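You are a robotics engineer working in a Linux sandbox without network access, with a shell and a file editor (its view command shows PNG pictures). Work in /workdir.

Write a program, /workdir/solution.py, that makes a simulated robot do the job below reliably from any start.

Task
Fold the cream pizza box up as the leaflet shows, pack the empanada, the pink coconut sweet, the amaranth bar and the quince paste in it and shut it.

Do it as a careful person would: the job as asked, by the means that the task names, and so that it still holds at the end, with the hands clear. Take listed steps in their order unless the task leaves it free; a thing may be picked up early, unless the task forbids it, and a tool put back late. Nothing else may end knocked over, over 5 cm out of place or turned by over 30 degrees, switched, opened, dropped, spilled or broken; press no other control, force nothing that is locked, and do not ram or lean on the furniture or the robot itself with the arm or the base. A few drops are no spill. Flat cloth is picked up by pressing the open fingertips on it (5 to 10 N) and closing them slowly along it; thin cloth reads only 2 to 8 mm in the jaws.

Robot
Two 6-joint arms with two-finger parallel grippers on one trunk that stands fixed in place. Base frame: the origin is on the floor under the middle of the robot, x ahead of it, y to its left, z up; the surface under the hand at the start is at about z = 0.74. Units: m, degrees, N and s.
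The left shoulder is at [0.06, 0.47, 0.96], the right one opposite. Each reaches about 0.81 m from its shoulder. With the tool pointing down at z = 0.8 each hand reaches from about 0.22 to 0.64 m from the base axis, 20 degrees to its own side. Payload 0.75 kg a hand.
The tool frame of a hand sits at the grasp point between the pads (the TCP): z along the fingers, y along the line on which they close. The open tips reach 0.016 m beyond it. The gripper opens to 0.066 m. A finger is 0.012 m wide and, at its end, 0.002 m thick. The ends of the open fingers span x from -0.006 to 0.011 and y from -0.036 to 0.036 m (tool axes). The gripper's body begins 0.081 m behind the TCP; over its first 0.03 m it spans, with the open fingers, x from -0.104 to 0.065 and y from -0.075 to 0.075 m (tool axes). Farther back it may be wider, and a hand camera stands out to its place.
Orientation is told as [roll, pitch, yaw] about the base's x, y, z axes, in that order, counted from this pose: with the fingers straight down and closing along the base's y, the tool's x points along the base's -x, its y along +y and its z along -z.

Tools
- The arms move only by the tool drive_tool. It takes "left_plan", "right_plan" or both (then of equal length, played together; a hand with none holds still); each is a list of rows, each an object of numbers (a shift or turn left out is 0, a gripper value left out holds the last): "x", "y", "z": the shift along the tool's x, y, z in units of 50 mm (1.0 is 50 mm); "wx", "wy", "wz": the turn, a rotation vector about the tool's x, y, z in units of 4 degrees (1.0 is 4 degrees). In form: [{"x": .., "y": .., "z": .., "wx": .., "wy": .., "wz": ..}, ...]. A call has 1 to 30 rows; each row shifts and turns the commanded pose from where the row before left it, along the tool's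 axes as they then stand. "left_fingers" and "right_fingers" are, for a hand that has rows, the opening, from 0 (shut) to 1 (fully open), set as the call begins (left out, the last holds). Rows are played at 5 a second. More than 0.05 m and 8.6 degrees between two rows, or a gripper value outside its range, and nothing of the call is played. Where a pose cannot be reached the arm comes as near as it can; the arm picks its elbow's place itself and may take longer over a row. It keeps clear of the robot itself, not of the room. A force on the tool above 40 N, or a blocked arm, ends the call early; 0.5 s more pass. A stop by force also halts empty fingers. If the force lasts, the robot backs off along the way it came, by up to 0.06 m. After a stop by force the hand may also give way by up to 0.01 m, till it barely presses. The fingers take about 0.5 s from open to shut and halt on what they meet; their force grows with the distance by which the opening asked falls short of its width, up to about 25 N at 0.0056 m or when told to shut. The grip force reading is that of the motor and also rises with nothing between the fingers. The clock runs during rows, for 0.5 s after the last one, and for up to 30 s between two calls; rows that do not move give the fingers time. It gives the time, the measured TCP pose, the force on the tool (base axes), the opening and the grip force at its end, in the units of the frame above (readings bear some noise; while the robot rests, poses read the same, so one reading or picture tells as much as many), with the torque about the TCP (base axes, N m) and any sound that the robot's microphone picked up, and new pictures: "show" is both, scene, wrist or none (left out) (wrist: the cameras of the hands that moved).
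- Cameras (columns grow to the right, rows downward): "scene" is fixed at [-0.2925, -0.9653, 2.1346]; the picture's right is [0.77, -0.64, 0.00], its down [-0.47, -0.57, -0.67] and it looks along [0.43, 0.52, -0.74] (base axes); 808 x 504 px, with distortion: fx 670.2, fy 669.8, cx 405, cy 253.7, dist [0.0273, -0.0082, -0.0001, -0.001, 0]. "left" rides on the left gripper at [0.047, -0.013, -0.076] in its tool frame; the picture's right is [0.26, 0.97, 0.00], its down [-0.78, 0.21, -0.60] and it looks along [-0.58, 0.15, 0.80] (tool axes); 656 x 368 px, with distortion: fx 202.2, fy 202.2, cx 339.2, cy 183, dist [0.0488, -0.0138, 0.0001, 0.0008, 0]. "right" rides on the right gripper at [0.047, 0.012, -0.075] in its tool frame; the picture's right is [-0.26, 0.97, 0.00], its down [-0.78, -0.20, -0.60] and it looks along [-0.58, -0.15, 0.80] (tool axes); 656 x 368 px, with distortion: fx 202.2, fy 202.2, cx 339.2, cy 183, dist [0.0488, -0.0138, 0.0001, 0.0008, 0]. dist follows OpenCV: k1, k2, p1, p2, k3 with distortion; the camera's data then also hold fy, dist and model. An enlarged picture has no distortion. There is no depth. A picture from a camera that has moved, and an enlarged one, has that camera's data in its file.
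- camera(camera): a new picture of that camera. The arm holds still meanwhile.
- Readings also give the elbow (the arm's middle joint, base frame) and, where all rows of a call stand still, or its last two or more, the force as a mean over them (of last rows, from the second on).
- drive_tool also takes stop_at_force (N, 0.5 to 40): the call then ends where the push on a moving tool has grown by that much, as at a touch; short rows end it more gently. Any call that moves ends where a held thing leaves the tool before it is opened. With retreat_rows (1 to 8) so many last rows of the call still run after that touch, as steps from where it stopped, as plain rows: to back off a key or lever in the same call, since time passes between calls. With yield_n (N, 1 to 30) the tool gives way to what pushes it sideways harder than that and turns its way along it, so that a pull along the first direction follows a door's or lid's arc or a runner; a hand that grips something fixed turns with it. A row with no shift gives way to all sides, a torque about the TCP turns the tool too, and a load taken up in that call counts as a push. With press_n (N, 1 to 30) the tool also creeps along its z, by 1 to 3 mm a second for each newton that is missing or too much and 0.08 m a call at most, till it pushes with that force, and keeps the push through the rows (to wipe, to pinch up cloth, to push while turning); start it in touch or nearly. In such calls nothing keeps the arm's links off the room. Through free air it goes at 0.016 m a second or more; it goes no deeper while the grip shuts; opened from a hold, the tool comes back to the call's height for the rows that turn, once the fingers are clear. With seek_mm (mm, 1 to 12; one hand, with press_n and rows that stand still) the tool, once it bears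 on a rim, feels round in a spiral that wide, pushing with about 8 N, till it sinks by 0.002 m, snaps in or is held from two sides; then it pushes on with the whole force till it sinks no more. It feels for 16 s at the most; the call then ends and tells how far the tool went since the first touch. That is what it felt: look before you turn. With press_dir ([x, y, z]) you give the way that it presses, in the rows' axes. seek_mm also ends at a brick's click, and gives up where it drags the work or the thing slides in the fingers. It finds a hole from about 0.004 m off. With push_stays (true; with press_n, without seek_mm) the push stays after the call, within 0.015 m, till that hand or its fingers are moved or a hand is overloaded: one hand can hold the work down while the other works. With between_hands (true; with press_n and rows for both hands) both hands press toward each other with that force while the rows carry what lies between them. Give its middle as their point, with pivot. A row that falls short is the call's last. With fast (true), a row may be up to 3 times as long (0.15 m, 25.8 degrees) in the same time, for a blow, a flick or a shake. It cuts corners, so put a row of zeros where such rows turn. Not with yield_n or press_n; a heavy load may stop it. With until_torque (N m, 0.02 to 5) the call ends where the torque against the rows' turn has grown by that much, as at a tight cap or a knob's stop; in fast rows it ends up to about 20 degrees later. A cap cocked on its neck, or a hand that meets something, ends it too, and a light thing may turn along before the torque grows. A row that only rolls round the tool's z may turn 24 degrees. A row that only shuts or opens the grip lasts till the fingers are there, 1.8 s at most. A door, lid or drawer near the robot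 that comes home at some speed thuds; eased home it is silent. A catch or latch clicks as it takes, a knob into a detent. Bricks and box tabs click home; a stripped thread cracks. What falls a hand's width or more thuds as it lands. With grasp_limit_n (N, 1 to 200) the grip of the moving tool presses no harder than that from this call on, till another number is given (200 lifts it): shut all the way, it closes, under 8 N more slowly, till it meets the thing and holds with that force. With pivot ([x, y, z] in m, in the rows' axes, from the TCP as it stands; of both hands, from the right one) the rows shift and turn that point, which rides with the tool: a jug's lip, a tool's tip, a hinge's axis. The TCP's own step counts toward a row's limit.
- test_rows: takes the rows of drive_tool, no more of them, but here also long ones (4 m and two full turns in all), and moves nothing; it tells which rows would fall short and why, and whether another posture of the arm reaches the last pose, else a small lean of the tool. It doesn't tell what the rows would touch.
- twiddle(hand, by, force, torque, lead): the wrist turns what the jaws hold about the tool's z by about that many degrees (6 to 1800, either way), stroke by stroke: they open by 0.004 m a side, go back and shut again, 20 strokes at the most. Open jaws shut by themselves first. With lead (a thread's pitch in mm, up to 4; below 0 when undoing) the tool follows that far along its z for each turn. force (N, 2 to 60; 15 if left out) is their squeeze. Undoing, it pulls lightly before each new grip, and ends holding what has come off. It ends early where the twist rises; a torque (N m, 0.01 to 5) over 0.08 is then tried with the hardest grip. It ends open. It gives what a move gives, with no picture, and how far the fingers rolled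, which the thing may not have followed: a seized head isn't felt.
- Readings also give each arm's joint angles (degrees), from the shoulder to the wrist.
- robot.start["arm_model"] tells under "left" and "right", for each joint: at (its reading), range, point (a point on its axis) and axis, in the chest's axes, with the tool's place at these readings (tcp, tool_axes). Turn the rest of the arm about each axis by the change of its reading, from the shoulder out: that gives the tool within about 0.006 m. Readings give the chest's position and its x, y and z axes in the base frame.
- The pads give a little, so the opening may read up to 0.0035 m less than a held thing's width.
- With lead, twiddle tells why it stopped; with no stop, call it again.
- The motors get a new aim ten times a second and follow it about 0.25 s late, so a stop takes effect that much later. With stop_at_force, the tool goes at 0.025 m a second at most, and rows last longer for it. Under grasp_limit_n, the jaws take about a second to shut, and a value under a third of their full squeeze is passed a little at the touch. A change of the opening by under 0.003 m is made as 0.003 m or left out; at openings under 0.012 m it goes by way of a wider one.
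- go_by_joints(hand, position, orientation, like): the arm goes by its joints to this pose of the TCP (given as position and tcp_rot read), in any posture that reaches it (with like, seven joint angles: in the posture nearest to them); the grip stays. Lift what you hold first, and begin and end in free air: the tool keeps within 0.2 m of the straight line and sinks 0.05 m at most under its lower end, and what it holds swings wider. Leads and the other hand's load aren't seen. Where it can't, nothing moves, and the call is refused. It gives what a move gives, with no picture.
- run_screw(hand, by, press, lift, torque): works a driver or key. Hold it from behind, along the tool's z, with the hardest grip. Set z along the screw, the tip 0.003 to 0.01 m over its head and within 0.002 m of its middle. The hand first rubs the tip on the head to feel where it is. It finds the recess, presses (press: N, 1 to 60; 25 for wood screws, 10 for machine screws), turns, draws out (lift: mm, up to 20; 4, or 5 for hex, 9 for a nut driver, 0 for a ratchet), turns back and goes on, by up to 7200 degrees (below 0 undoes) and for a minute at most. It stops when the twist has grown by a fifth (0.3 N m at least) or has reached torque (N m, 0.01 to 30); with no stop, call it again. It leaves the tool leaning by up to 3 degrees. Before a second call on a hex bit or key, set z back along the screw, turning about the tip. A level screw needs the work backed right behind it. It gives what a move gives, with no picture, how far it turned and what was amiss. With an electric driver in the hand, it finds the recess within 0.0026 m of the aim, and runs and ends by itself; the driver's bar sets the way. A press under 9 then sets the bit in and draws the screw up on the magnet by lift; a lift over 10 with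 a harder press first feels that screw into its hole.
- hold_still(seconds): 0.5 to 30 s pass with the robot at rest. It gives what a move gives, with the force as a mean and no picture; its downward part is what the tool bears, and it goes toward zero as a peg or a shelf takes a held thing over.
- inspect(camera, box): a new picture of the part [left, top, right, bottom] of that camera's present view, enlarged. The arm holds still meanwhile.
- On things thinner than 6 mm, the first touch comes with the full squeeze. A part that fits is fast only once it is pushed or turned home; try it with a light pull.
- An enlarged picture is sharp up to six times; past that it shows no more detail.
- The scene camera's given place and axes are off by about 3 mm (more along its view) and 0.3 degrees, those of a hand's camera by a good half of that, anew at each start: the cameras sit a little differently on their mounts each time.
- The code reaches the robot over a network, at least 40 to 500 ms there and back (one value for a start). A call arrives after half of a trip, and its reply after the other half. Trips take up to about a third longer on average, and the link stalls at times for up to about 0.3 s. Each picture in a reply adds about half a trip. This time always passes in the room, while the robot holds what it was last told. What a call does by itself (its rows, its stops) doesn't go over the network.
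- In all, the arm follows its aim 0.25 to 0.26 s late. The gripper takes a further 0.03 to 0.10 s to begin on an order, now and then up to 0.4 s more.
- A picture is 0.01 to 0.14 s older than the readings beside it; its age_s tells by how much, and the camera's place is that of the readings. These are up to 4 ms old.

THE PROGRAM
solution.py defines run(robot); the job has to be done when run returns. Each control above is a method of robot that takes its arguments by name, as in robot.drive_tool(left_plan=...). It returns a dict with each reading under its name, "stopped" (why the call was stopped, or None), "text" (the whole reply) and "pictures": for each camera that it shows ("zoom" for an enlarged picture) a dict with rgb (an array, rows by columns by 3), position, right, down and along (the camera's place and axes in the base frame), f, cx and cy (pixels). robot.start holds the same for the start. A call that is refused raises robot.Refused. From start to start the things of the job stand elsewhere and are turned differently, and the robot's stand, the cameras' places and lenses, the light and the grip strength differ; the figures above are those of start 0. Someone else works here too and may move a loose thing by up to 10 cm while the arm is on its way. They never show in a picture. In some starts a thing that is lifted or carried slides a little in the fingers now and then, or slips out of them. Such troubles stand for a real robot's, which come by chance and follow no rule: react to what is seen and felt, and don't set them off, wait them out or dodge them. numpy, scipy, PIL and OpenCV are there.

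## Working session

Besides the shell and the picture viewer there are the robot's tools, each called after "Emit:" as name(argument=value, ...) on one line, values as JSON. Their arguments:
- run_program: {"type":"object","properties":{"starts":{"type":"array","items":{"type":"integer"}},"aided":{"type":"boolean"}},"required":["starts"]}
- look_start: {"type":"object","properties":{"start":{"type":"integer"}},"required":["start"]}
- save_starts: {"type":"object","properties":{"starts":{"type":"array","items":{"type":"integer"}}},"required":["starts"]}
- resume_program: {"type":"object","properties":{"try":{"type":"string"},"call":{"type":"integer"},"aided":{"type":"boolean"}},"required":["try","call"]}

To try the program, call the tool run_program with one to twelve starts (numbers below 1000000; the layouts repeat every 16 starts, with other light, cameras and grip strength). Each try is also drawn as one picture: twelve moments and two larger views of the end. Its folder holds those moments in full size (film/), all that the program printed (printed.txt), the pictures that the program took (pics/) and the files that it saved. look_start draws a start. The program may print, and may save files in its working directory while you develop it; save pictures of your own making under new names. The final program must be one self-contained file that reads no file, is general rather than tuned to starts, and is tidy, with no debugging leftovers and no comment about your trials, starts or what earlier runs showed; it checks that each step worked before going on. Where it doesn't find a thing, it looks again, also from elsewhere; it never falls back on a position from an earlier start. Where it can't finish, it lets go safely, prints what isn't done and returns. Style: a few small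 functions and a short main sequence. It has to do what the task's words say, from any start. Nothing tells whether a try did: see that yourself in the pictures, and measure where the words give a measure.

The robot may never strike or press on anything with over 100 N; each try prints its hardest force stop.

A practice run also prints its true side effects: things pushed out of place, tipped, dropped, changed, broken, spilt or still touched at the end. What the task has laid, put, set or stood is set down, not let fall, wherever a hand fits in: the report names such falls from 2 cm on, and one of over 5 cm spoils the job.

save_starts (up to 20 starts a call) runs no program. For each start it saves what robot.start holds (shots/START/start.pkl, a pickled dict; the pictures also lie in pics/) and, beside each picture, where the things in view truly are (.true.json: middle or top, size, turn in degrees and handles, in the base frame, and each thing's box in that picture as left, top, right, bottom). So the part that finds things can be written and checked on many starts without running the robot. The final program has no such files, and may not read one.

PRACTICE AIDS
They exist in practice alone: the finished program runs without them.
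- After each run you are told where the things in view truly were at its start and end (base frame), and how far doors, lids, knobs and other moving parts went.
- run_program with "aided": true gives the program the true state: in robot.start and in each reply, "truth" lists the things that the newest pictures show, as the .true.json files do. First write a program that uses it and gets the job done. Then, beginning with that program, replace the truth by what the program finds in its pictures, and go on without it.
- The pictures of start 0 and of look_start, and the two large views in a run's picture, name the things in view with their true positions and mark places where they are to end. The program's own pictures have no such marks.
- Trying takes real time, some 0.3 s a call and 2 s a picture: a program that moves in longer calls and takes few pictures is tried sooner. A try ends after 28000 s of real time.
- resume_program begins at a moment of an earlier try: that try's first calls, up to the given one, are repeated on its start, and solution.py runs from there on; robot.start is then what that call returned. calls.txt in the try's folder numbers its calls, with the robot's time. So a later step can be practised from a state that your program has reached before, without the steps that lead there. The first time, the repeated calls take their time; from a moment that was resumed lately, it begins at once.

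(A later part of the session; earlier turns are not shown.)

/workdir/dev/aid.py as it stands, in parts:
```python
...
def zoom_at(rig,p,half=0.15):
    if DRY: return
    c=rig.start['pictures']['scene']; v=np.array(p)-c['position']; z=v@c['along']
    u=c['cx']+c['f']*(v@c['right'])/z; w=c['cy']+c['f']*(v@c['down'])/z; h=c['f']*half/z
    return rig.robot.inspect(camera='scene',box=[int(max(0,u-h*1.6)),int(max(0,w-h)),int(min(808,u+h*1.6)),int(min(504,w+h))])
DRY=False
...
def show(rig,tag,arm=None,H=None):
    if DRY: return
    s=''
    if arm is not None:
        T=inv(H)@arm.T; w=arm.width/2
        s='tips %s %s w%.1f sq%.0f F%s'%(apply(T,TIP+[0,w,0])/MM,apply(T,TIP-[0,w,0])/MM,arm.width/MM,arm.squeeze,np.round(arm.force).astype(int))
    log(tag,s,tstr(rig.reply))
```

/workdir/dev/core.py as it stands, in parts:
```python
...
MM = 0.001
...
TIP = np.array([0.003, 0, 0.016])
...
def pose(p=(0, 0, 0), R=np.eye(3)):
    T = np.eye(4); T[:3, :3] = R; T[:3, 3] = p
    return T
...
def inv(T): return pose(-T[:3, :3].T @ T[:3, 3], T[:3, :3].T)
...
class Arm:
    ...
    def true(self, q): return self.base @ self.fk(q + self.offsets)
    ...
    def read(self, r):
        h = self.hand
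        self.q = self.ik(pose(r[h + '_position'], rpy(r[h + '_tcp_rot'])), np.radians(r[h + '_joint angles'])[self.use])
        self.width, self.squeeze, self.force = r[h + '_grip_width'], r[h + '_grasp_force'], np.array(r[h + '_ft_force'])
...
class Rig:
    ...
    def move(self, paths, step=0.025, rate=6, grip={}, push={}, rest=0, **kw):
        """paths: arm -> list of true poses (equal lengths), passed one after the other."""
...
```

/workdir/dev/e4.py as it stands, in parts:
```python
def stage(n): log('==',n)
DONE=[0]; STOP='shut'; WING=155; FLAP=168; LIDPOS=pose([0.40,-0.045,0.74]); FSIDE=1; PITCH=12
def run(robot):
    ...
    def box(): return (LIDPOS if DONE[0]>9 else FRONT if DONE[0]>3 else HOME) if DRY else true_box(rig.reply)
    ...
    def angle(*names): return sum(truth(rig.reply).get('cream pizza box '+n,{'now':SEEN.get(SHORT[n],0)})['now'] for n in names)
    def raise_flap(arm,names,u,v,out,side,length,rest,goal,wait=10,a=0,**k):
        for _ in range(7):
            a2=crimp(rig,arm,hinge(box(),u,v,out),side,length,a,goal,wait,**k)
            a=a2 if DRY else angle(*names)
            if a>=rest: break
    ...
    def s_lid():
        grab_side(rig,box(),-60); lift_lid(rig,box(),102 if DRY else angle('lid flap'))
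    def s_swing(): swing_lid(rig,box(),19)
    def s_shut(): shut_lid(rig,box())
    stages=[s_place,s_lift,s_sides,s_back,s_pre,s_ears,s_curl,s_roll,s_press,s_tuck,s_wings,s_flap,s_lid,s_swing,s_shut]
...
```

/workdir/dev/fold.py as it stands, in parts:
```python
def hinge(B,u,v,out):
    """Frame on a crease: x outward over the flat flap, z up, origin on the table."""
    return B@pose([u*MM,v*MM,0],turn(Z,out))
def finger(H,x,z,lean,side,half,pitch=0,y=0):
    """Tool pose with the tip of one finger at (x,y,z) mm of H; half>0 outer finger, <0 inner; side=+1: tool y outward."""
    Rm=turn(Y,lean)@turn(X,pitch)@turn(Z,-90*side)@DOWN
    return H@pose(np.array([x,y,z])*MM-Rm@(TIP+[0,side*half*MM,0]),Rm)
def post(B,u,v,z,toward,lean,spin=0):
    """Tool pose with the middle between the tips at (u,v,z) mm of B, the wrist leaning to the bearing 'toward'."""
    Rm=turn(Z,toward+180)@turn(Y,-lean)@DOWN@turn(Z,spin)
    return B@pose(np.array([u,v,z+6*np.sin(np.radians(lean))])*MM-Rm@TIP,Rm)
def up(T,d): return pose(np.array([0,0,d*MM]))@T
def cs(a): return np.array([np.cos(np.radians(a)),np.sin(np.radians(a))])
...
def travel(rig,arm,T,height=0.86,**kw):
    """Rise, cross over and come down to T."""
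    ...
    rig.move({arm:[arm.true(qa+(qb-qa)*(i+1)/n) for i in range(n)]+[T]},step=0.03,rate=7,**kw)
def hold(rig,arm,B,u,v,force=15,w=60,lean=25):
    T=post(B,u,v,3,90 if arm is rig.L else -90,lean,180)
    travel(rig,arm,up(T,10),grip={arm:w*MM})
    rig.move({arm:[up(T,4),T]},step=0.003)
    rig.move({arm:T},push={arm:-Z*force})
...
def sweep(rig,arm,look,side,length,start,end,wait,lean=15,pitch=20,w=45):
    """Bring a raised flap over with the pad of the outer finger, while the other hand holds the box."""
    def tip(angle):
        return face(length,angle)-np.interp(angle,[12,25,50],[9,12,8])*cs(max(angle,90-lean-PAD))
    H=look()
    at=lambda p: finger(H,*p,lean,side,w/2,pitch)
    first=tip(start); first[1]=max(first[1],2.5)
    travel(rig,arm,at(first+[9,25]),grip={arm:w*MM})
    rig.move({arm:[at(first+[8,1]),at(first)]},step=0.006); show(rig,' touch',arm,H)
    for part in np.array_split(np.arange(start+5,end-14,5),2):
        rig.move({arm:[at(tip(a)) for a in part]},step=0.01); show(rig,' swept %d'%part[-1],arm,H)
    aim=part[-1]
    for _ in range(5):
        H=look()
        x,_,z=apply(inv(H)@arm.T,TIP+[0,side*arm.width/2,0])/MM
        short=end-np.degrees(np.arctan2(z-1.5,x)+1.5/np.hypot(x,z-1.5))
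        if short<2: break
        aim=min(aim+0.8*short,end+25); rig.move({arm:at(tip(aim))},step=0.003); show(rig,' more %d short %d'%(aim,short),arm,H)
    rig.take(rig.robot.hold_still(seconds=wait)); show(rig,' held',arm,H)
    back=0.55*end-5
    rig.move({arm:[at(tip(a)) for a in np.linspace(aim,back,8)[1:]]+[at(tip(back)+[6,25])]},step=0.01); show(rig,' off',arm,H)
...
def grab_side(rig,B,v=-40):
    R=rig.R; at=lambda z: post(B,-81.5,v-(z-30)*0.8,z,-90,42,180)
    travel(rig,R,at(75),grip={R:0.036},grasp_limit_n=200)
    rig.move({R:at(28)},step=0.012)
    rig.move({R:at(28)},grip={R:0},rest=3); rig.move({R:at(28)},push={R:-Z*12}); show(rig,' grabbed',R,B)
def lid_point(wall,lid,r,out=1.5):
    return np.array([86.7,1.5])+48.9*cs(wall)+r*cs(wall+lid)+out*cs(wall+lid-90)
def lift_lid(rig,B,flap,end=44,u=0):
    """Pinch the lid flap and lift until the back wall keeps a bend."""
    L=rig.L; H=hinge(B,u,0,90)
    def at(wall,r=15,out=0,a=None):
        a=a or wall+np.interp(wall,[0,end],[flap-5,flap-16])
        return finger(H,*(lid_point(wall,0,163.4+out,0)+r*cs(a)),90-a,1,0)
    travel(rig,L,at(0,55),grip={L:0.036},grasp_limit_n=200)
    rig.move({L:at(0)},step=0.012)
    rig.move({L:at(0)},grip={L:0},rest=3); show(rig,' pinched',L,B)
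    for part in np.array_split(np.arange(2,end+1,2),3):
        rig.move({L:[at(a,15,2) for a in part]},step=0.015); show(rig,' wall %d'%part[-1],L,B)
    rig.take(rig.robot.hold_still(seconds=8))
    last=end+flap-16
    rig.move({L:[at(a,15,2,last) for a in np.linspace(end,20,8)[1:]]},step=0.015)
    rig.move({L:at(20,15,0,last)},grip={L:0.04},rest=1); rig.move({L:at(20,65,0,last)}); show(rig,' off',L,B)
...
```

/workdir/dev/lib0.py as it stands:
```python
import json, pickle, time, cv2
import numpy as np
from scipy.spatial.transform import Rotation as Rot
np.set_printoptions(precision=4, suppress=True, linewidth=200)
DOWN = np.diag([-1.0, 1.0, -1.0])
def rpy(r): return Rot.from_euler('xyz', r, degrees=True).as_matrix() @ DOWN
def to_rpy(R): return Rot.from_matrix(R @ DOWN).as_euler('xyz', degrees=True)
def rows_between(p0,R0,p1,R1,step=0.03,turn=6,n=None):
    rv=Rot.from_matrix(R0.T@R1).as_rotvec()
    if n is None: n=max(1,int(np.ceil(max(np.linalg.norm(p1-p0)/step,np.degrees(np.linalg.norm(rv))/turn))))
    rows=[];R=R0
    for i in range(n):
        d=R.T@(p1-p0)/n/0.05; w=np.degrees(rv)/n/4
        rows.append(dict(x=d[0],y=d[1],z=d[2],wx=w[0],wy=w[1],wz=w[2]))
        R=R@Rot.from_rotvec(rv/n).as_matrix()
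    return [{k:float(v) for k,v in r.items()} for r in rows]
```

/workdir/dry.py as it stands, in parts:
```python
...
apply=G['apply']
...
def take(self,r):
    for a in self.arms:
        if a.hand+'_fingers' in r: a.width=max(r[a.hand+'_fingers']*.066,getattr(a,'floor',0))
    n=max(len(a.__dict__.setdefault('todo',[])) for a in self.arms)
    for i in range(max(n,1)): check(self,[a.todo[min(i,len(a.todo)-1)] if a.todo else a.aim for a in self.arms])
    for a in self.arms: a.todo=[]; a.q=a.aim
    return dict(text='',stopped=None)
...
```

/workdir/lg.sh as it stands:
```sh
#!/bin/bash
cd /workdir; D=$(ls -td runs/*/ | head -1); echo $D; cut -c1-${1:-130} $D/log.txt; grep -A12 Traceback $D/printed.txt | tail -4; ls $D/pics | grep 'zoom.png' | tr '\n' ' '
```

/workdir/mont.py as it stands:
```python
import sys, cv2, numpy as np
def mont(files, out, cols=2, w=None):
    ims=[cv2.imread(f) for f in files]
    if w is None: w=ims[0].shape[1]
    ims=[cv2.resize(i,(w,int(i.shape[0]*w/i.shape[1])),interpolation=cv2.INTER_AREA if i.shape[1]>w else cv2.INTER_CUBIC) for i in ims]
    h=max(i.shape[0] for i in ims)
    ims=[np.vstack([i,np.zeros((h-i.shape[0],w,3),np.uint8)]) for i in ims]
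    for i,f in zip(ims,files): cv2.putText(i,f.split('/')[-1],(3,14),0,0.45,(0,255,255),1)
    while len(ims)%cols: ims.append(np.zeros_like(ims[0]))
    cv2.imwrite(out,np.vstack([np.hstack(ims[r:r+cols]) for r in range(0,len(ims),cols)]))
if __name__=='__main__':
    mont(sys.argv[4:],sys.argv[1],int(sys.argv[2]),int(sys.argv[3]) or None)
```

```bash
cd /workdir && ./lg.sh 150 | grep -v "swept\|touch"
```

```text
runs/052_start1/
== flap
 more 171 short 42 tips [-29.1   2.5   8.3] [-74.2   2.5  14.6] w45.6 sq1 F[-13   6   7] box(390,-46,742|-3 t0) WL171 
 held tips [-31.8   2.4   8.7] [-76.9   2.4  15.2] w45.6 sq2 F[-8  5  5] box(390,-46,742|-3 t0) 
 off tips [13.6 -2.6 58.4] [-30.8  -2.7  64.5] w44.8 sq0 F[ 8 -8 -6] box(390,-46,742|-3 t0) WL100 
 more 180 short 64 tips [-69.4  -3.1  23.6] [-25.   -3.3  13.1] w45.6 sq1 F[16 -7 -1] box(394,-42,742|1 t0) WR161 
 held tips [-70.9  -2.1  23.5] [-26.5  -2.3  13. ] w45.6 sq1 F[11 -5 -1] box(394,-42,742|1 t0) 
 off tips [-30.9   1.7  69.4] [12.4  1.5 57.8] w44.8 sq0 F[-3  1 -7] box(394,-42,742|1 t0) WR95 
 more 168 short 19 tips [-30.3  -1.2  12.2] [-73.8  -1.2  24. ] w45.0 sq0 F[-9  7  7] box(394,-42,742|1 t0) LF162 
 more 171 short 4 tips [-31.1  -0.9  10.1] [-74.3  -0.9  21.9] w44.8 sq0 F[-8  6  8] box(394,-42,742|1 t0) LF167 
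 held tips [-32.   -1.7   8.9] [-75.6  -1.7  20.8] w45.2 sq1 F[-4  4  5] box(394,-42,742|1 t0) LF170 
 off tips [10.2  1.4 57.9] [-33.1   1.7  69.4] w44.8 sq0 F[ 4 -2 -7] box(394,-42,742|1 t0) LF102 
MARK flap 671.3 box(394,-42,742|1 t0) SL89 SR89 BL94 BR93 IW102 BW0 LID0 WL100 WR95 LF102 
== lid
 grabbed tips [-74.3 -48.5  52.6] [-76.1 -48.5  52.5] w1.8 sq22 F[-5 -5 25] box(400,-25,742|-1 t0) SL92 FL90 FR90 FW90 WT79 
 pinched tips [ -2.  297.7  14.7] [ -2.  295.7  14.5] w2.0 sq22 F[-3  0  4] box(400,-25,742|0 t0) LF95 
 wall 16 tips [ -2.  285.4  76. ] [ -2.  283.5  75.4] w2.0 sq22 F[-10   6   0] box(400,-25,742|0 t0) LID8 LF89 
 wall 30 tips [ -3.7 264.2 120.6] [ -3.7 262.4 119.6] w2.0 sq22 F[-11  10  -2] box(400,-24,742|0 t0) LID10 LF86 
 wall 44 tips [ -2.5 231.  160.9] [ -2.5 229.4 159.7] w2.0 sq22 F[-12  14  -3] box(401,-24,743|0 t0) LF82 
 off tips [ -2.  260.6 136.1] [ -2.1 229.7 110.6] w40.0 sq0 F[-11  13   1] box(401,-24,742|-1 t0) LID-1 LF102 
MARK lid 711.1 box(401,-24,742|-1 t0) SL92 BL88 FW90 WT79 IW100 BW12 LID-1 WL100 WR95 LF102 
== swing
 under tips [  2.7 289.7  25.4] [  2.7 289.7  25.4] w0.0 sq17 F[-7 12  7] box(402,-25,742|-1 t0) 
 wall 35 tips [ -1.1 255.4  93.9] [ -1.1 255.4  93.9] w0.0 sq17 F[-2  0 -8] box(402,-26,742|-1 t0) LID6 
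 wall 53 tips [ -1.5 211.4 144. ] [ -1.5 211.4 144. ] w0.0 sq17 F[-1  2 -8] box(402,-26,742|-1 t0) BW43 LID10 
 wall 71 tips [ -1.1 152.7 167.2] [ -1.1 152.7 167.2] w0.0 sq17 F[-10   8   0] box(402,-25,742|-1 t0) BW62 
 wall 89 tips [  0.1  97.6 162.6] [  0.1  97.6 162.6] w0.0 sq17 F[-10   9   0] box(402,-25,742|-1 t0) BW80 
 lid 15 tips [ -0.2  67.6 150.9] [ -0.2  67.6 150.9] w0.0 sq17 F[-10  11   1] box(402,-25,742|-1 t0) BL90 BW90 
 lid 30 tips [ -0.9  43.4 135.8] [ -0.9  43.4 135.8] w0.0 sq17 F[-9 12  3] box(402,-26,742|-1 t0) LID27 
 lid 42 tips [ -0.7  27.3 124.3] [ -0.7  27.3 124.3] w0.0 sq17 F[-9 11  3] box(402,-26,742|-1 t0) LID39 
 lid 54 tips [ -1.   13.1 108.8] [ -1.   13.1 108.8] w0.0 sq18 F[-10  11   4] box(402,-26,742|-1 t0) LID51 
MARK swing 737.7 box(402,-26,742|-1 t0) SL92 BL90 FW90 WT79 IW100 BW90 LID51 WL100 WR95 LF102 
== shut
 free  box(407,-27,741|0 t0) 
 lid 60 tips [ -0.6   7.1 100.8] [ -0.6   7.1 100.8] w0.0 sq17 F[-11  11   4] box(408,-29,741|0 t0) LID57 
 lid 64 tips [-0.4  3.4 95. ] [-0.4  3.4 95. ] w0.0 sq17 F[-10  12   4] box(408,-29,741|0 t0) LID62 
 lid 68 tips [-0.4  0.7 89.3] [-0.4  0.7 89.3] w0.0 sq17 F[-9 11  3] box(408,-29,741|0 t0) LID66 
 lid 72 tips [-0.6 -2.  83. ] [-0.6 -2.  83. ] w0.0 sq17 F[-10  11   4] box(408,-29,741|0 t0) LID70 
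 lid 76 tips [-0.4 -3.8 76.6] [-0.4 -3.8 76.6] w0.0 sq18 F[-8 11  5] box(408,-29,741|0 t0) LID75 
 lid 80 tips [-0.3 -5.8 69.4] [-0.3 -5.8 69.4] w0.0 sq17 F[-10  12   4] box(408,-29,741|0 t0) LID80 
 lid 84 tips [-0.4 -6.7 64.2] [-0.4 -6.7 64.2] w0.0 sq17 F[-8 10  5] box(408,-29,741|0 t0) LID84 
 lid 88 tips [-0.3 -7.4 57.9] [-0.3 -7.4 57.9] w0.0 sq17 F[-8 11  5] box(408,-29,741|0 t0) LID88 
 lid 92 tips [ 0.  -8.4 52.6] [ 0.  -8.4 52.6] w0.0 sq17 F[-6  9  6] box(408,-30,741|0 t0) LID91 
 lid 96 tips [ 0.4 -9.8 51.3] [ 0.4 -9.8 51.3] w0.0 sq18 F[-6  9  9] box(409,-31,741|0 t0) 
 press tips [  0.5 -10.1  51. ] [  0.5 -10.1  51. ] w0.0 sq17 F[-2  3 15] box(409,-31,741|0 t0) 
 off tips [ -1.2  -9.3 120.4] [ -1.2  -9.3 120.4] w0.0 sq17 F[ 1  0 -5] box(408,-39,741|0 t0) BW82 LID61 
 later  box(408,-39,741|0 t0) 
MARK shut 768.9 box(408,-39,741|0 t0) SL92 SR90 BL89 FW90 WT78 IW100 BW81 LID60 WL100 WR95 
364_zoom.png 384_zoom.png 398_zoom.png 407_zoom.png 411_zoom.png 418_zoom.png 
```

```bash
cd /workdir
python3 - <<'E'
s=open('dev/fold.py').read()
s=s.replace("aim=min(aim+0.8*short,end+25)","aim=min(aim+0.6*short,end+25)").replace("for _ in range(5):\n        H=look()","for _ in range(7):\n        H=look()")
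a=s.index("def lift_lid"); 
s=s[:a]+'''def lift_lid(rig,B,flap,end=62,u=0):
    """Pinch the lid flap and lift until the back wall keeps a bend."""
    L=rig.L; H=hinge(B,u,0,90)
    def at(wall,r=15,out=0):
        a=wall+flap+np.interp(wall,[0,end],[2,-4])
        return finger(H,*(lid_point(wall,0,163.4+out,0)+r*cs(a)),90-a,1,0)
    travel(rig,L,at(0,55),grip={L:0.036},grasp_limit_n=200)
    rig.move({L:at(0)},step=0.012)
    rig.move({L:at(0)},grip={L:0},rest=3); show(rig,' pinched',L,B)
    for part in np.array_split(np.arange(2,end+1,2),2):
        rig.move({L:[at(a,15,1) for a in part]},step=0.015); show(rig,' wall %d'%part[-1],L,B)
    rig.take(rig.robot.hold_still(seconds=5))
    rig.move({L:[at(a,15,1) for a in np.linspace(end,26,8)[1:]]},step=0.015)
    rig.move({L:at(26)},grip={L:0.04},rest=1); rig.move({L:at(26,65)}); show(rig,' off',L,B)
def on_lid(B,u,p,lean): return post(B,u,p[0]+6*np.cos(np.radians(lean)),p[1]-12*np.sin(np.radians(lean)),90,lean,180)
def swing_lid(rig,B,wall0,u=0):
    L,R=rig.arms
    def tip(a):
        lean=np.interp(a,[50,90],[43,35]); r=np.interp(a,[60,90],[141,110])
        return on_lid(B,u,lid_point(a,0,r,1.5+(163.4-r)*np.tan(np.radians(max(104-lean-a,0)))),lean)
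    first=tip(wall0-3); out=lambda v,z: B@pose([0,v*MM,z*MM])@inv(B)
    travel(rig,L,out(60,20)@first,height=0.92,grip={L:0})
    rig.move({L:[out(40,0)@first,first]},step=0.012); show(rig,' under',L,B)
    for part in np.array_split(np.arange(wall0,91,2),2):
        rig.move({L:[tip(a) for a in part]},step=0.015); show(rig,' wall %d'%part[-1],L,B)
    for part in np.array_split(np.arange(3,49,3),2):
        rig.move({L:[on_lid(B,u,lid_point(90,a,np.interp(a,[0,30],[110,80])),35) for a in part]},step=0.015); show(rig,' lid %d'%part[-1],L,B)
    T=R.T; rig.move({R:T},grip={R:0.024},rest=2); rig.move({R:[T@pose([0,0,-0.045]),out(-60,0)@T@pose([0,0,-0.06])]}); show(rig,' free')
    rig.move({L:[on_lid(B,u,lid_point(90,a,80),35) for a in range(51,70,3)]},step=0.015); show(rig,' lid',L,B)
def shut_lid(rig,B,flap,u=0,a=35,r=27):
    L,R=rig.arms; H=hinge(B,u,0,-90)
    def corner(lid,fold,lift=0,w=None,shift=0):
        """Pose and opening with one tip on the lid and the other on the face of the flap."""
        A=lid_point(90,lid,163.4-a,1.5+lift); C=lid_point(90,lid,163.4,0)+r*cs(90+lid+fold)+1.5*cs(lid+fold)
        d=A-C; w=w or np.linalg.norm(d)
        return finger(H,-A[0]-shift,A[1]+1,np.degrees(np.arctan2(d[1],d[0])),-1,-w/2),w
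    T,_=corner(68,flap+10,14,66)
    travel(rig,R,T,height=0.92,grip={R:0.066},grasp_limit_n=200)
    rig.move({R:corner(72,flap+5,0,66)[0]},step=0.005); show(rig,' on lid',R,B)
    back=lambda v,z: post(B,u,v+6*np.cos(np.radians(25)),z,90,25,180)
    rig.move({L:[up(L.true(L.aim),20),back(110,75),back(102,22)]},grip={L:0.06})
    rig.move({L:back(87.5,22)},step=0.004); show(rig,' behind',L,B)
    rig.move({R:corner(72,flap-12,0,66)[0]},step=0.005)
    shift=0
    for fold in list(np.linspace(flap,108,6))+[108,108]:
        T,w=corner(72,fold,0,None,shift)
        rig.move({R:T},step=0.004,grip={R:w*MM},rest=1); show(rig,' fold %d shift %.1f'%(fold,shift),R,B); show(rig,'     ',L,B)
        if DRY: continue
        moved=max(apply(inv(B)@L.T,TIP+[0.006,0,0])[1]/MM-88.2,0)
        lag=apply(inv(B)@corner(72,fold)[0],TIP)[1]/MM+moved-apply(inv(B)@R.T,TIP)[1]/MM
        shift+=0.7*lag
    zoom_at(rig,apply(B,[0,0,0.03]),0.11)
    rig.move({R:corner(80,103,0,None,shift)[0]},step=0.004,rest=1); show(rig,' in',R,B)
    rig.move({R:corner(80,72,0,52,shift/2)[0]},grip={R:0.052},step=0.004); rig.move({R:corner(81,72,0,66)[0]},grip={R:0.066},step=0.004); show(rig,' open',R,B)
    rig.move({R:corner(92,62,0,66)[0]},step=0.004,push={R:-Z*8},rest=2); show(rig,' down',R,B)
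    rig.move({L:[back(105,22),back(120,120)]}); show(rig,' left off')
    rig.move({R:up(R.T,120)},step=0.012); show(rig,' off',R,B)
    rig.take(rig.robot.hold_still(seconds=20)); show(rig,' later')
'''
open('dev/fold.py','w').write(s)
s=open('dev/e4.py').read()
s=s.replace("FLAP=168","FLAP=104").replace("grab_side(rig,box(),-60)","grab_side(rig,box(),-48)").replace("102 if DRY","58 if DRY").replace("swing_lid(rig,box(),19)","swing_lid(rig,box(),22 if DRY else angle('back wall'))").replace("shut_lid(rig,box())","shut_lid(rig,box(),58 if DRY else angle('lid flap'))")
open('dev/e4.py','w').write(s)
E
./mk.sh core.py aid.py cal.py fold.py e4.py && python3 dry.py 2>&1 | tail -4 | cut -c1-420
```

```text
16:12:22
flap       r low=41 travel:222<sweep:281
lid        r low=42 grab_side:387<s_lid:510
swing      r low=42 travel:222<swing_lid:412
shut       hh apart=23 shut_lid:429<s_shut:512 L[ 66  -2 -72] R[  0  76 -72]
```

```bash
cd /workdir && python3 - <<'E'
s=open('dev/fold.py').read()
s=s.replace("def hold(rig,arm,B,u,v,force=15,w=60,lean=25):\n    T=post(B,u,v,3,","def hold(rig,arm,B,u,v,force=15,w=60,lean=25,z=3):\n    T=post(B,u,v,z,")
a=s.index("def swing_lid"); b=s.index("def shut_lid")
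s=s[:a]+'''def swing_back(rig,B,wall0,u=0):
    L,R=rig.arms
    first=under_lid(B,u,wall0-3); out=lambda v,z: B@pose([0,v*MM,z*MM])@inv(B)
    travel(rig,L,out(60,20)@first,height=0.95,grip={L:0})
    rig.move({L:[out(40,0)@first,first]},step=0.012); show(rig,' under',L,B)
    for part in np.array_split(np.arange(wall0,91,2),2):
        rig.move({L:[under_lid(B,u,a) for a in part]},step=0.015); show(rig,' wall %d'%part[-1],L,B)
def under_lid(B,u,a):
    lean=np.interp(a,[50,90],[43,35]); r=np.interp(a,[60,90],[141,110])
    return on_lid(B,u,lid_point(a,0,r,1.5+(163.4-r)*np.tan(np.radians(max(104-lean-a,0)))),lean)
def raise_back(rig,B,wall0):
    L=rig.L; swing_back(rig,B,wall0)
    rig.move({L:[on_lid(B,0,lid_point(90,a,110),35) for a in range(3,22,3)]},step=0.015); show(rig,' over',L,B)
    rig.take(rig.robot.hold_still(seconds=15))
    T=under_lid(B,0,48)
    rig.move({L:[under_lid(B,0,a) for a in range(90,47,-6)]+[B@pose([0,0.04,0])@inv(B)@T]},step=0.015); show(rig,' off',L,B)
def swing_lid(rig,B,wall0,u=20):
    L,R=rig.arms
    hold(rig,R,B,0,-82,15,lean=38,z=50); show(rig,' holder',R,B)
    swing_back(rig,B,wall0,u)
    for part in np.array_split(np.arange(3,64,3),3):
        rig.move({L:[on_lid(B,u,lid_point(90,a,np.interp(a,[0,30],[110,80])),35) for a in part]},step=0.015); show(rig,' lid %d'%part[-1],L,B)
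    T=R.T; rig.move({R:[T@pose([0,0,-0.02]),B@pose([0,-0.06,0])@inv(B)@T@pose([0,0,-0.03])]}); show(rig,' free')
    rig.move({L:[on_lid(B,u,lid_point(90,a,80),35) for a in range(66,70,3)]},step=0.015); show(rig,' lid',L,B)
'''+s[b:]
s=s.replace("T,_=corner(68,flap+10,14,66)","T,_=corner(68,flap+28,14,66)").replace("corner(72,flap+5,0,66)","corner(72,flap+20,0,66)")
open('dev/fold.py','w').write(s)
s=open('dev/e4.py').read()
s=s.replace("        grab_side(rig,box(),-48); lift_lid(rig,box(),58 if DRY else angle('lid flap'))\n","""        hold(rig,R,box(),0,10,15,lean=28); lift_lid(rig,box(),58 if DRY else angle('lid flap'))
        if not DRY: robot.camera(camera='scene'); rig.take(robot.hold_still(seconds=0.5))
        raise_back(rig,box(),26 if DRY else angle('back wall'))
""").replace("22 if DRY else angle('back wall')","52 if DRY else angle('back wall')+0.7*angle('lid')")
open('dev/e4.py','w').write(s)
E
./mk.sh core.py aid.py cal.py fold.py e4.py && python3 dry.py 2>&1 | tail -4 | cut -c1-420
```

```text
16:13:16
flap       r low=41 travel:222<sweep:281
lid        
swing      
shut       hh apart=33 shut_lid:439<s_shut:524 L[ 66  -2 -72] R[-18  76 -72]
```

Emit:
resume_program(try="050_start1", call=279, aided=true)

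```text
start 1: the program ran to its end; ended at 833 s after 100 calls; force stops 0; side effects: none; picture: runs/053_start1/film.png
truly, at the start (base frame, m): cream pizza box middle [0.428, 0.063, 0.741], turned 1.0 degrees; empanada middle [0.444, -0.359, 0.759], turned -163.0 degrees; cream pizza box inside top [0.428, 0.065, 0.743], turned 1.0 degrees; pink coconut sweet middle [0.413, -0.279, 0.759], turned 107.0 degrees; amaranth bar middle [0.512, -0.249, 0.758], turned -167.0 degrees; quince paste middle [0.542, -0.328, 0.758], turned -159.0 degrees; cream pizza box left side middle [0.322, 0.062, 0.741], turned to 0.0 degrees (shut 90.0, open 0.0); sweets board middle [0.478, -0.303, 0.744], turned 107.0 degrees; cream pizza box left front ear middle [0.323, -0.05, 0.741], turned to -0.0 degrees (shut 90.0, open 0.0); cream pizza box front wall middle [0.429, -0.048, 0.741], turned to -0.0 degrees (shut 90.0, open 0.0); cream pizza box wall top middle [0.429, -0.076, 0.741], turned to -0.0 degrees (shut 90.0, open 0.0); cream pizza box left back ear middle [0.321, 0.173, 0.741], turned to 0.0 degrees (shut 90.0, open 0.0); cream pizza box back wall middle [0.427, 0.175, 0.741], turned to -0.0 degrees (shut 90.0, open 0.0); cream pizza box inner wall middle [0.43, -0.103, 0.741], turned to 0.0 degrees (shut 90.0, open 0.0); cream pizza box right side middle [0.534, 0.065, 0.741], turned to 0.0 degrees (shut 90.0, open 0.0); cream pizza box right front ear middle [0.535, -0.048, 0.741], turned to -0.0 degrees (shut 90.0, open 0.0)
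truly, at the end (base frame, m): cream pizza box middle [0.393, -0.057, 0.742], turned 0.0 degrees; empanada middle [0.444, -0.359, 0.759], turned -163.0 degrees; cream pizza box inside top [0.393, -0.055, 0.743], turned 0.0 degrees; pink coconut sweet middle [0.413, -0.279, 0.759], turned 107.0 degrees; amaranth bar middle [0.512, -0.249, 0.758], turned -167.0 degrees; quince paste middle [0.542, -0.328, 0.758], turned -159.0 degrees; cream pizza box wall top middle [0.394, -0.14, 0.791], turned to 77.4 degrees (shut 90.0, open 0.0); cream pizza box back wall middle [0.393, 0.031, 0.766], turned to 87.6 degrees (shut 90.0, open 0.0); cream pizza box left back ear middle [0.338, 0.026, 0.766], turned to 89.7 degrees (shut 90.0, open 0.0); cream pizza box lid middle [0.393, -0.05, 0.788], turned to 94.1 degrees (shut 90.0, open 0.0); cream pizza box inner wall middle [0.394, -0.137, 0.768], turned to 101.6 degrees (shut 90.0, open 0.0); cream pizza box lid flap middle [0.393, -0.132, 0.766], turned to 85.7 degrees (shut 90.0, open 0.0); cream pizza box front wall middle [0.394, -0.144, 0.766], turned to 89.6 degrees (shut 90.0, open 0.0); cream pizza box left front ear middle [0.341, -0.14, 0.766], turned to 89.6 degrees (shut 90.0, open 0.0); cream pizza box right lid wing middle [0.469, -0.052, 0.769], turned to 92.6 degrees (shut 90.0, open 0.0); cream pizza box left lid wing middle [0.317, -0.053, 0.769], turned to 93.3 degrees (shut 90.0, open 0.0)
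truly, parts that move: cream pizza box left side turns from 90 (shut) to 0 (open) degrees: 0 at the start, 0 to 89.5 on the way, 89.5 at the end; cream pizza box left front ear turns from 90 (shut) to 0 (open) degrees: -0 at the start, -0 to 89.6 on the way, 89.6 at the end; cream pizza box front wall turns from 90 (shut) to 0 (open) degrees: -0 at the start, -0 to 89.6 on the way, 89.6 at the end; cream pizza box wall top turns from 90 (shut) to 0 (open) degrees: -0 at the start, -0 to 77.4 on the way, 77.4 at the end; cream pizza box left back ear turns from 90 (shut) to 0 (open) degrees: 0 at the start, 0 to 96.6 on the way, 89.7 at the end; cream pizza box back wall turns from 90 (shut) to 0 (open) degrees: -0 at the start, -0.1 to 90.5 on the way, 87.6 at the end; cream pizza box inner wall turns from 90 (shut) to 0 (open) degrees: 0 at the start, 0 to 101.7 on the way, 101.6 at the end; cream pizza box right side turns from 90 (shut) to 0 (open) degrees: 0 at the start, 0 to 88.8 on the way, 88.7 at the end
```

```bash
cd /workdir && ./lg.sh 150 | grep -v "swept\|touch"
```

```text
runs/053_start1/
== flap
 more 162 short 42 tips [-25.6   2.3  13.7] [-71.    2.2  20.1] w45.8 sq2 F[-13   4   8] box(390,-46,742|-3 t0) WL158 
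 held tips [-28.5   1.9  13.3] [-73.7   1.8  19.8] w45.6 sq2 F[-9  4  6] box(390,-46,742|-3 t0) WL160 
 off tips [13.8 -2.3 58.2] [-30.5  -2.3  64.5] w44.8 sq0 F[ 8 -8 -6] box(390,-46,742|-3 t0) WL94 
 more 175 short 63 tips [-69.7  -3.2  26. ] [-25.4  -3.5  15.3] w45.6 sq1 F[16 -8 -2] box(395,-42,742|2 t0) WR157 
 held tips [-71.5  -1.9  25.5] [-27.2  -2.   14.7] w45.6 sq1 F[12 -6 -2] box(395,-42,742|2 t0) WR159 
 off tips [-30.8   1.8  70.2] [12.5  1.6 58.6] w44.8 sq0 F[-4  2 -8] box(395,-41,742|2 t0) WR93 
 more 102 short 25 tips [-1.3  0.2 33.8] [-45.3   0.1  45.5] w45.6 sq1 F[-11  10   4] box(395,-42,742|2 t0) LF92 
 more 108 short 9 tips [-4.   0.  33.4] [-48.   -0.1  45.1] w45.6 sq1 F[-11   9   5] box(395,-42,742|2 t0) LF97 
 more 110 short 4 tips [-6.2 -0.3 32.9] [-50.1  -0.4  44.5] w45.4 sq1 F[-12  10   4] box(395,-42,742|2 t0) LF101 
 held tips [-7.6 -1.4 32.5] [-51.4  -1.4  44.1] w45.4 sq1 F[-6  5  4] box(395,-42,742|2 t0) LF103 
 off tips [30.5  0.6 51.2] [-12.8   0.8  62.8] w44.8 sq0 F[10 -6 -6] box(395,-42,742|2 t0) LF60 
MARK flap 669.4 box(395,-42,742|2 t0) SL89 SR89 BL94 BR95 WT77 IW102 BW0 LID0 WL94 WR93 LF60 
== lid
 pinched tips [  0.2 306.3  15.6] [  0.2 304.5  16.5] w2.0 sq22 F[-10   4  11] box(393,-46,741|2 t0) FL90 FR90 BL88 BR89 FW90 
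 wall 32 tips [ -2.3 267.8 128.5] [ -2.3 265.8 128.5] w2.0 sq22 F[-10   7  -4] box(392,-45,741|2 t0) LID10 LF56 
 wall 62 tips [ -2.  181.8 202.2] [ -2.  180.  201.3] w2.0 sq22 F[-15  19  -7] box(392,-45,741|2 t0) BW53 LF54 
 off tips [  0.4 303.3 157.3] [  0.4 263.4 160.4] w40.0 sq0 F[-2  0 -7] box(392,-45,741|2 t0) BW20 LF59 
 under tips [  0.  280.6  32.5] [  0.  280.6  32.5] w0.0 sq17 F[-7  3  6] box(392,-45,741|2 t0) LID-1 
 wall 54 tips [ -0.8 207.6 148.6] [ -0.8 207.6 148.6] w0.0 sq16 F[ 0  2 -8] box(392,-45,741|2 t0) BW48 LID7 
 wall 90 tips [ -0.3  95.7 156.9] [ -0.3  95.7 156.9] w0.0 sq17 F[-10  11  -1] box(392,-45,741|2 t0) BW83 LID9 
 over tips [ -0.6  57.4 151.2] [ -0.6  57.4 151.2] w0.0 sq18 F[-11  12   1] box(392,-45,741|2 t0) BW90 LID18 
 off tips [ -2.6 263.  132.7] [ -2.6 263.  132.7] w0.0 sq17 F[12 -5 -5] box(392,-45,741|2 t0) BW43 
MARK lid 748.1 box(392,-45,741|2 t0) SL89 SR89 FL90 BL88 BR89 FW90 WT77 IW102 BW43 LID7 LF59 
== swing
 holder tips [ 29.3 -85.7  55.3] [-29.9 -84.6  55.7] w59.2 sq0 F[ 2  1 11] box(392,-45,742|2 t0) 
 under tips [ 18.3 232.8 125.3] [ 18.3 232.8 125.3] w0.0 sq17 F[-10   5   3] box(392,-45,742|2 t0) 
 wall 67 tips [ 19.4 163.7 164.9] [ 19.4 163.7 164.9] w0.0 sq17 F[-11   8   0] box(392,-45,742|2 t0) BW60 
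 wall 89 tips [ 19.4  96.6 157.2] [ 19.4  96.6 157.2] w0.0 sq18 F[-12   9  -1] box(392,-45,742|2 t0) BW80 LID11 
 lid 21 tips [ 19.2  65.1 130.7] [ 19.2  65.1 130.7] w0.0 sq17 F[-9 12  2] box(391,-45,742|2 t0) BW90 LID16 
 lid 42 tips [ 20.3  41.6 110.3] [ 20.3  41.6 110.3] w0.0 sq17 F[-11  12   4] box(391,-46,741|2 t0) BL90 LID38 
 lid 63 tips [20.4 22.6 88.4] [20.4 22.6 88.4] w0.0 sq17 F[-8 10  5] box(391,-46,741|2 t0) LID60 
 free  box(392,-47,741|2 t0) 
 lid tips [19.7 18.4 80.2] [19.7 18.4 80.2] w0.0 sq17 F[-9 10  4] box(392,-48,742|2 t0) LID67 
MARK swing 775.8 box(392,-49,741|2 t0) SL89 FL90 BL90 BR90 FW90 WT77 IW102 BW90 LID66 WL94 WR93 LF59 
== shut
 on lid tips [ -0.7 -35.1  94.4] [ -0.8 -98.2  76.3] w65.6 sq0 F[-9 -9  0] box(392,-47,741|1 t0) LID72 LF61 
 behind tips [-31.6  95.9  25.2] [28.6 95.7 25.1] w60.2 sq0 F[-10  11   3] box(392,-47,742|1 t0) 
 fold 59 shift 0.0 tips [ -1.2 -36.4  93.6] [ -1.4 -91.8  86.4] w55.8 sq0 F[12 11 -2] box(391,-50,741|2 t0) 
      tips [-31.2  94.9  25.3] [29.  94.7 25.3] w60.2 sq0 F[-8  8  2] box(391,-50,741|2 t0) 
 fold 68 shift 1.9 tips [ -1.  -34.9  92.3] [ -1.2 -86.7  81.8] w52.8 sq0 F[11 10 -3] box(391,-47,741|1 t0) LF66 
      tips [-31.1  94.8  25.4] [29.1 94.6 25.4] w60.2 sq0 F[-7  8  2] box(391,-47,741|1 t0) 
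 fold 78 shift 2.6 tips [ -0.7 -34.7  92.7] [ -0.9 -83.1  79.5] w50.2 sq0 F[ 9 10 -3] box(392,-48,741|1 t0) LID73 LF75 
      tips [-31.   94.7  25.3] [29.2 94.5 25.3] w60.2 sq0 F[-6  7  3] box(392,-48,741|1 t0) 
 fold 88 shift 3.1 tips [ -0.6 -34.4  93.1] [ -0.7 -78.9  77.6] w47.2 sq0 F[10  8 -3] box(392,-49,741|1 t0) BW87 LID76 LF83 
      tips [-30.9  94.7  25.2] [29.3 94.4 25.2] w60.2 sq0 F[-6  8  3] box(392,-49,741|1 t0) 
 fold 98 shift 3.5 tips [ -0.2 -34.6  92.7] [ -0.4 -75.6  75.2] w44.6 sq1 F[10  7 -4] box(393,-49,741|1 t0) LID77 LF90 
      tips [-30.8  94.8  25.1] [29.4 94.5 25.1] w60.2 sq0 F[-5  6  2] box(393,-49,741|1 t0) 
 fold 108 shift 4.4 tips [  0.8 -34.1  93.2] [  0.7 -70.1  75.4] w40.2 sq1 F[10  6 -3] box(393,-49,741|1 t0) LF102 
      tips [-30.7  94.8  25. ] [29.5 94.5 25. ] w60.2 sq0 F[-5  7  3] box(393,-49,741|1 t0) 
 fold 108 shift 4.8 tips [  1.9 -33.4  93.7] [  1.8 -69.4  75.7] w40.2 sq2 F[ 5  1 -1] box(394,-49,741|1 t0) 
      tips [-30.7  95.1  24.6] [29.5 94.9 24.6] w60.2 sq0 F[-4  6  3] box(394,-49,741|1 t0) 
 fold 108 shift 4.9 tips [  1.9 -33.4  93.7] [  1.8 -69.4  75.8] w40.2 sq1 F[ 1 -2 -1] box(394,-49,741|1 t0) 
      tips [-30.7  95.2  24.5] [29.5 95.  24.5] w60.2 sq0 F[-4  6  2] box(394,-49,741|1 t0) 
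 in tips [  0.  -38.8  74.6] [ -0.  -72.5  53. ] w40.0 sq1 F[ 3 -1  5] box(393,-48,741|1 t0) LID84 
 open tips [ -1.6 -39.   76. ] [  -1.6 -100.3   51.4] w66.0 sq0 F[ 9 10 -3] box(393,-56,741|0 t0) LF92 
 down tips [ -1.5 -41.7  49.2] [ -1.5 -99.6  17.6] w66.0 sq0 F[0 1 5] box(394,-56,741|0 t0) LID94 LF86 
 left off  box(394,-56,741|0 t0) 
 off tips [ -2.9 -42.1 170.8] [  -2.9 -100.1  139.3] w66.0 sq0 F[-1  1 -8] box(393,-57,742|0 t0) 
 later  box(393,-57,742|0 t0) 
MARK shut 832.8 box(393,-57,742|0 t0) FL90 BL90 BR90 FW90 WT77 IW102 BW88 LID94 WL93 WR93 LF86 
365_zoom.png 394_zoom.png 411_zoom.png 428_zoom.png 437_zoom.png 
```

```bash
cd /workdir && python3 mont.py tmp/m.png 2 640 runs/053_start1/pics/{428,437}_zoom.png && echo ok
cp -r dev tmp/dev_053
```

```text
ok
```

View /workdir/tmp/m.png

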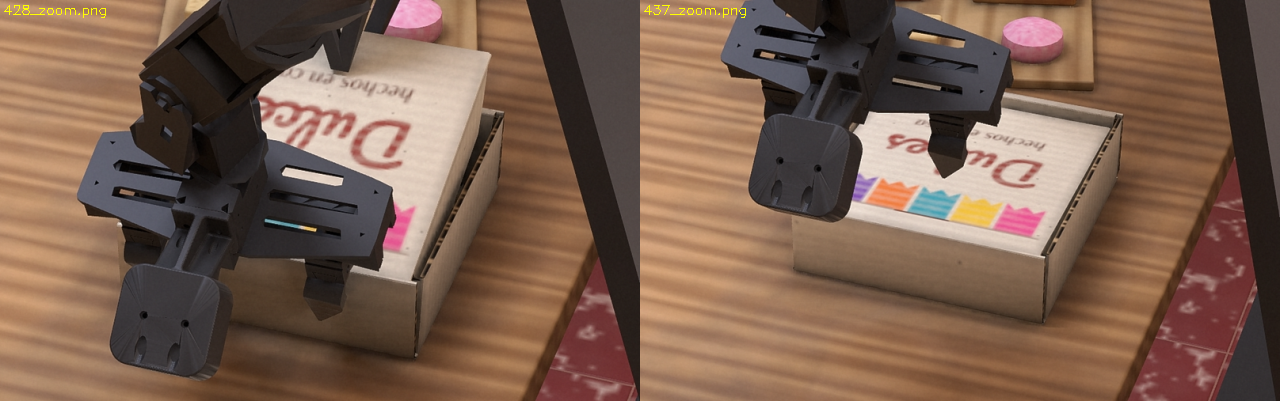

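```bash
cd /workdir && ls -lt dev tmp | head -70; cat dev/flatfit.py
```

```text
tmp:
total 20192
drwxr-xr-x 2 agent agent    4096 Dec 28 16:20 dev_053
-rw-r--r-- 1 agent agent  669333 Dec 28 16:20 m.png
drwxr-xr-x 2 agent agent    4096 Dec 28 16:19 marks
-rw-r--r-- 1 agent agent    4363 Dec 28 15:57 e4.bak
-rw-r--r-- 1 agent agent    1412 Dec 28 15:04 srch.py
-rw-r--r-- 1 agent agent       0 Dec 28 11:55 log.txt
-rw-r--r-- 1 agent agent 2259225 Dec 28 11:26 top_b.png
-rw-r--r-- 1 agent agent 2825819 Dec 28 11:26 top_a.png
-rw-r--r-- 1 agent agent     940 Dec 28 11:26 top.py
-rw-r--r-- 1 agent agent  555692 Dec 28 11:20 a.png
-rw-r--r-- 1 agent agent    1276 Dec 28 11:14 cal.py
-rw-r--r-- 1 agent agent    1079 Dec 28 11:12 an8.py
-rw-r--r-- 1 agent agent    2131 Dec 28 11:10 an5.py
-rw-r--r-- 1 agent agent  565627 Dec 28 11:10 fits.pkl
-rw-r--r-- 1 agent agent     534 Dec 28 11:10 an3.py
-rw-r--r-- 1 agent agent    1053 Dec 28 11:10 an7.py
-rw-r--r-- 1 agent agent     557 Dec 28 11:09 an6.py
-rw-r--r-- 1 agent agent    1463 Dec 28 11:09 an2.py
-rw-r--r-- 1 agent agent     727 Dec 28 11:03 an4.py
-rw-r--r-- 1 agent agent 1173877 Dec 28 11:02 flat.png
-rw-r--r-- 1 agent agent     975 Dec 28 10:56 an1.py
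-rw-r--r-- 1 agent agent 1990562 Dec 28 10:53 b.png
-rw-r--r-- 1 agent agent 2727817 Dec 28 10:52 scenes3.png
-rw-r--r-- 1 agent agent 2531115 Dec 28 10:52 scenes2.png
-rw-r--r-- 1 agent agent 2594686 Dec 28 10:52 scenes1.png
-rw-r--r-- 1 agent agent 2706976 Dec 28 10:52 scenes0.png

dev:
total 76
-rw-r--r-- 1 agent agent  4607 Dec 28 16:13 e4.py
-rw-r--r-- 1 agent agent 16269 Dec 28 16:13 fold.py
-rw-r--r-- 1 agent agent  7994 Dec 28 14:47 core.py
-rw-r--r-- 1 agent agent   692 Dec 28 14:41 e7.py
-rw-r--r-- 1 agent agent   532 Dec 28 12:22 e6.py
-rw-r--r-- 1 agent agent  2902 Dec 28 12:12 aid.py
-rw-r--r-- 1 agent agent  1130 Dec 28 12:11 e5.py
-rw-r--r-- 1 agent agent   571 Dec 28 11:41 e3.py
-rw-r--r-- 1 agent agent  2726 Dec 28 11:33 e2.py
-rw-r--r-- 1 agent agent  2407 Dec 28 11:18 e1.py
-rw-r--r-- 1 agent agent  1806 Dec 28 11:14 cal.py
-rw-r--r-- 1 agent agent  3232 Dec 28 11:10 flatfit.py
-rw-r--r-- 1 agent agent   832 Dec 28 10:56 lib0.py
-rw-r--r-- 1 agent agent  1827 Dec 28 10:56 kin.py
exec(open('/workdir/dev/lib0.py').read()); exec(open('/workdir/dev/kin.py').read())
from scipy.ndimage import map_coordinates, gaussian_filter
HALF=[(0,-190.8),(28,-190.8),(28,-193.8),(61,-193.8),(61,-190.8),(75.5,-190.8),(78.7,-142.4),(78.7,-137.5),(82.6,-137.5),(82.6,-86.5),(84.5,-83.2),(84.5,-144.2),(118.6,-144.2),(128.7,-123.5),(128.7,-83.2),(130.7,-83.2),(130.7,83.2),(128.7,83.2),(128.7,119),(118.6,138.6),(84.5,138.6),(84.5,83.2),(81.5,86.5),(81.5,135.6),(77.3,135.6),(77.3,140.2),(88,143.8),(98,152.2),(109,168),(118,186),(118,275),(77.3,291.5),(77.3,299),(72.3,299),(60.9,339.2),(0,339.2)]
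OUT=np.array(HALF+[(-u,v) for u,v in HALF[::-1][1:-1]])/1000
def campose(c):
    return pose(c['position'],Rot.from_matrix(np.array([c['right'],c['down'],c['along']]).T).as_matrix())
def project(c,T,P):
    d=(P-T[:3,3])@T[:3,:3]; z=np.maximum(d[...,2],1e-3); x=d[...,0]/z;y=d[...,1]/z
    if 'dist' in c:
        k1,k2,p1,p2,k3=c['dist']; r=np.minimum(x*x+y*y,4.5); g=1+k1*r+k2*r*r
        x,y=x*g+2*p1*x*y+p2*(r+2*x*x), y*g+p1*(r+2*y*y)+2*p2*x*y
    return np.stack([c['f']*x+c['cx'],c.get('fy',c['f'])*y+c['cy']],-1)
def samples():
    P=[];N=[]
    for a,b in zip(OUT,np.roll(OUT,-1,0)):
        L=np.linalg.norm(b-a)
        if L<0.009: continue
        m=(a+b)/2
        if 0.08<abs(m[0])<0.086 : continue
        n=int(L/0.003); t=(b-a)/L
        for s in np.linspace(0.002,L-0.002,n): P.append(a+t*s);N.append([t[1],-t[0]])
    return np.c_[P,np.full(len(P),0.0015)],np.c_[N,np.zeros(len(N))]
SP,SN=samples()
def twist(x): return pose(x[:3],rotvec(x[3:]))
def fit(c,T,B,ranges=(25,15,10,6,4,3,3,2)):
    im=c['rgb'].astype(np.float32); blue=gaussian_filter(im[...,2],0.6); red=im[...,0]
    P=SP@B[:3,:3].T+B[:3,3]; N=SN@B[:3,:3].T
    for rg in ranges:
        p=project(c,T,P); t=project(c,T,P+np.cross([0,0,1],N)*0.001)-p; n=np.c_[t[:,1],-t[:,0]]; n/=np.linalg.norm(n,axis=1)[:,None]+1e-9
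        n*=np.sign(((project(c,T,P+N*0.001)-p)*n).sum(1))[:,None]
        s=np.arange(-rg-2,rg+2.01,0.5); S=p[:,None]+n[:,None]*s[None,:,None]
        v=map_coordinates(blue,[S[...,1],S[...,0]],order=1,cval=0); vr=map_coordinates(red,[S[...,1],S[...,0]],order=1,cval=0)
        g=v[:,3:-5]-v[:,5:-3]; g=g*(v[:,:-8]>110)*(vr[:,8:]>1.25*v[:,8:])*(vr[:,8:]>60)
        i=g.argmax(1); ar=np.arange(len(i)); i=np.clip(i,1,g.shape[1]-2); a,b,cc=g[ar,i-1],g[ar,i],g[ar,i+1]
        off=s[4:-4][i]+0.5*np.clip(0.5*(a-cc)/(a-2*b+cc-1e-6),-1,1); ok=(b>12)
        tgt=((p*n).sum(1)+off)[ok]
        if ok.sum()<30: return T,0,9,None
        for it in range(4):
            f=lambda x:(project(c,T@twist(x),P[ok])*n[ok]).sum(1)
            r=tgt-f(np.zeros(6)); J=np.stack([(f(np.eye(6)[k]*1e-5)-f(np.zeros(6)))/1e-5 for k in range(6)],1)
            w=1/(1+(r/max(0.4,rg/6))**2)
            H=J.T@(J*w[:,None]); x=np.linalg.solve(H+np.diag([1e4]*3+[1e3]*3)*(rg>5),J.T@(w*r)); T=T@twist(x)
    return T,int((np.abs(r)<1).sum()),np.sqrt((w*r*r).sum()/w.sum()),H
def rectified(c,T,B,s=3):
    V,U=np.meshgrid(np.arange(-210*s,350*s)/s/1000,np.arange(-140*s,140*s)/s/1000)
    P=np.stack([U,V,np.full_like(U,0.0015)],-1)@B[:3,:3].T+B[:3,3]
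    p=project(c,T,P).astype(np.float32)
    return cv2.remap(c['rgb'],p[...,0],p[...,1],cv2.INTER_CUBIC)
```

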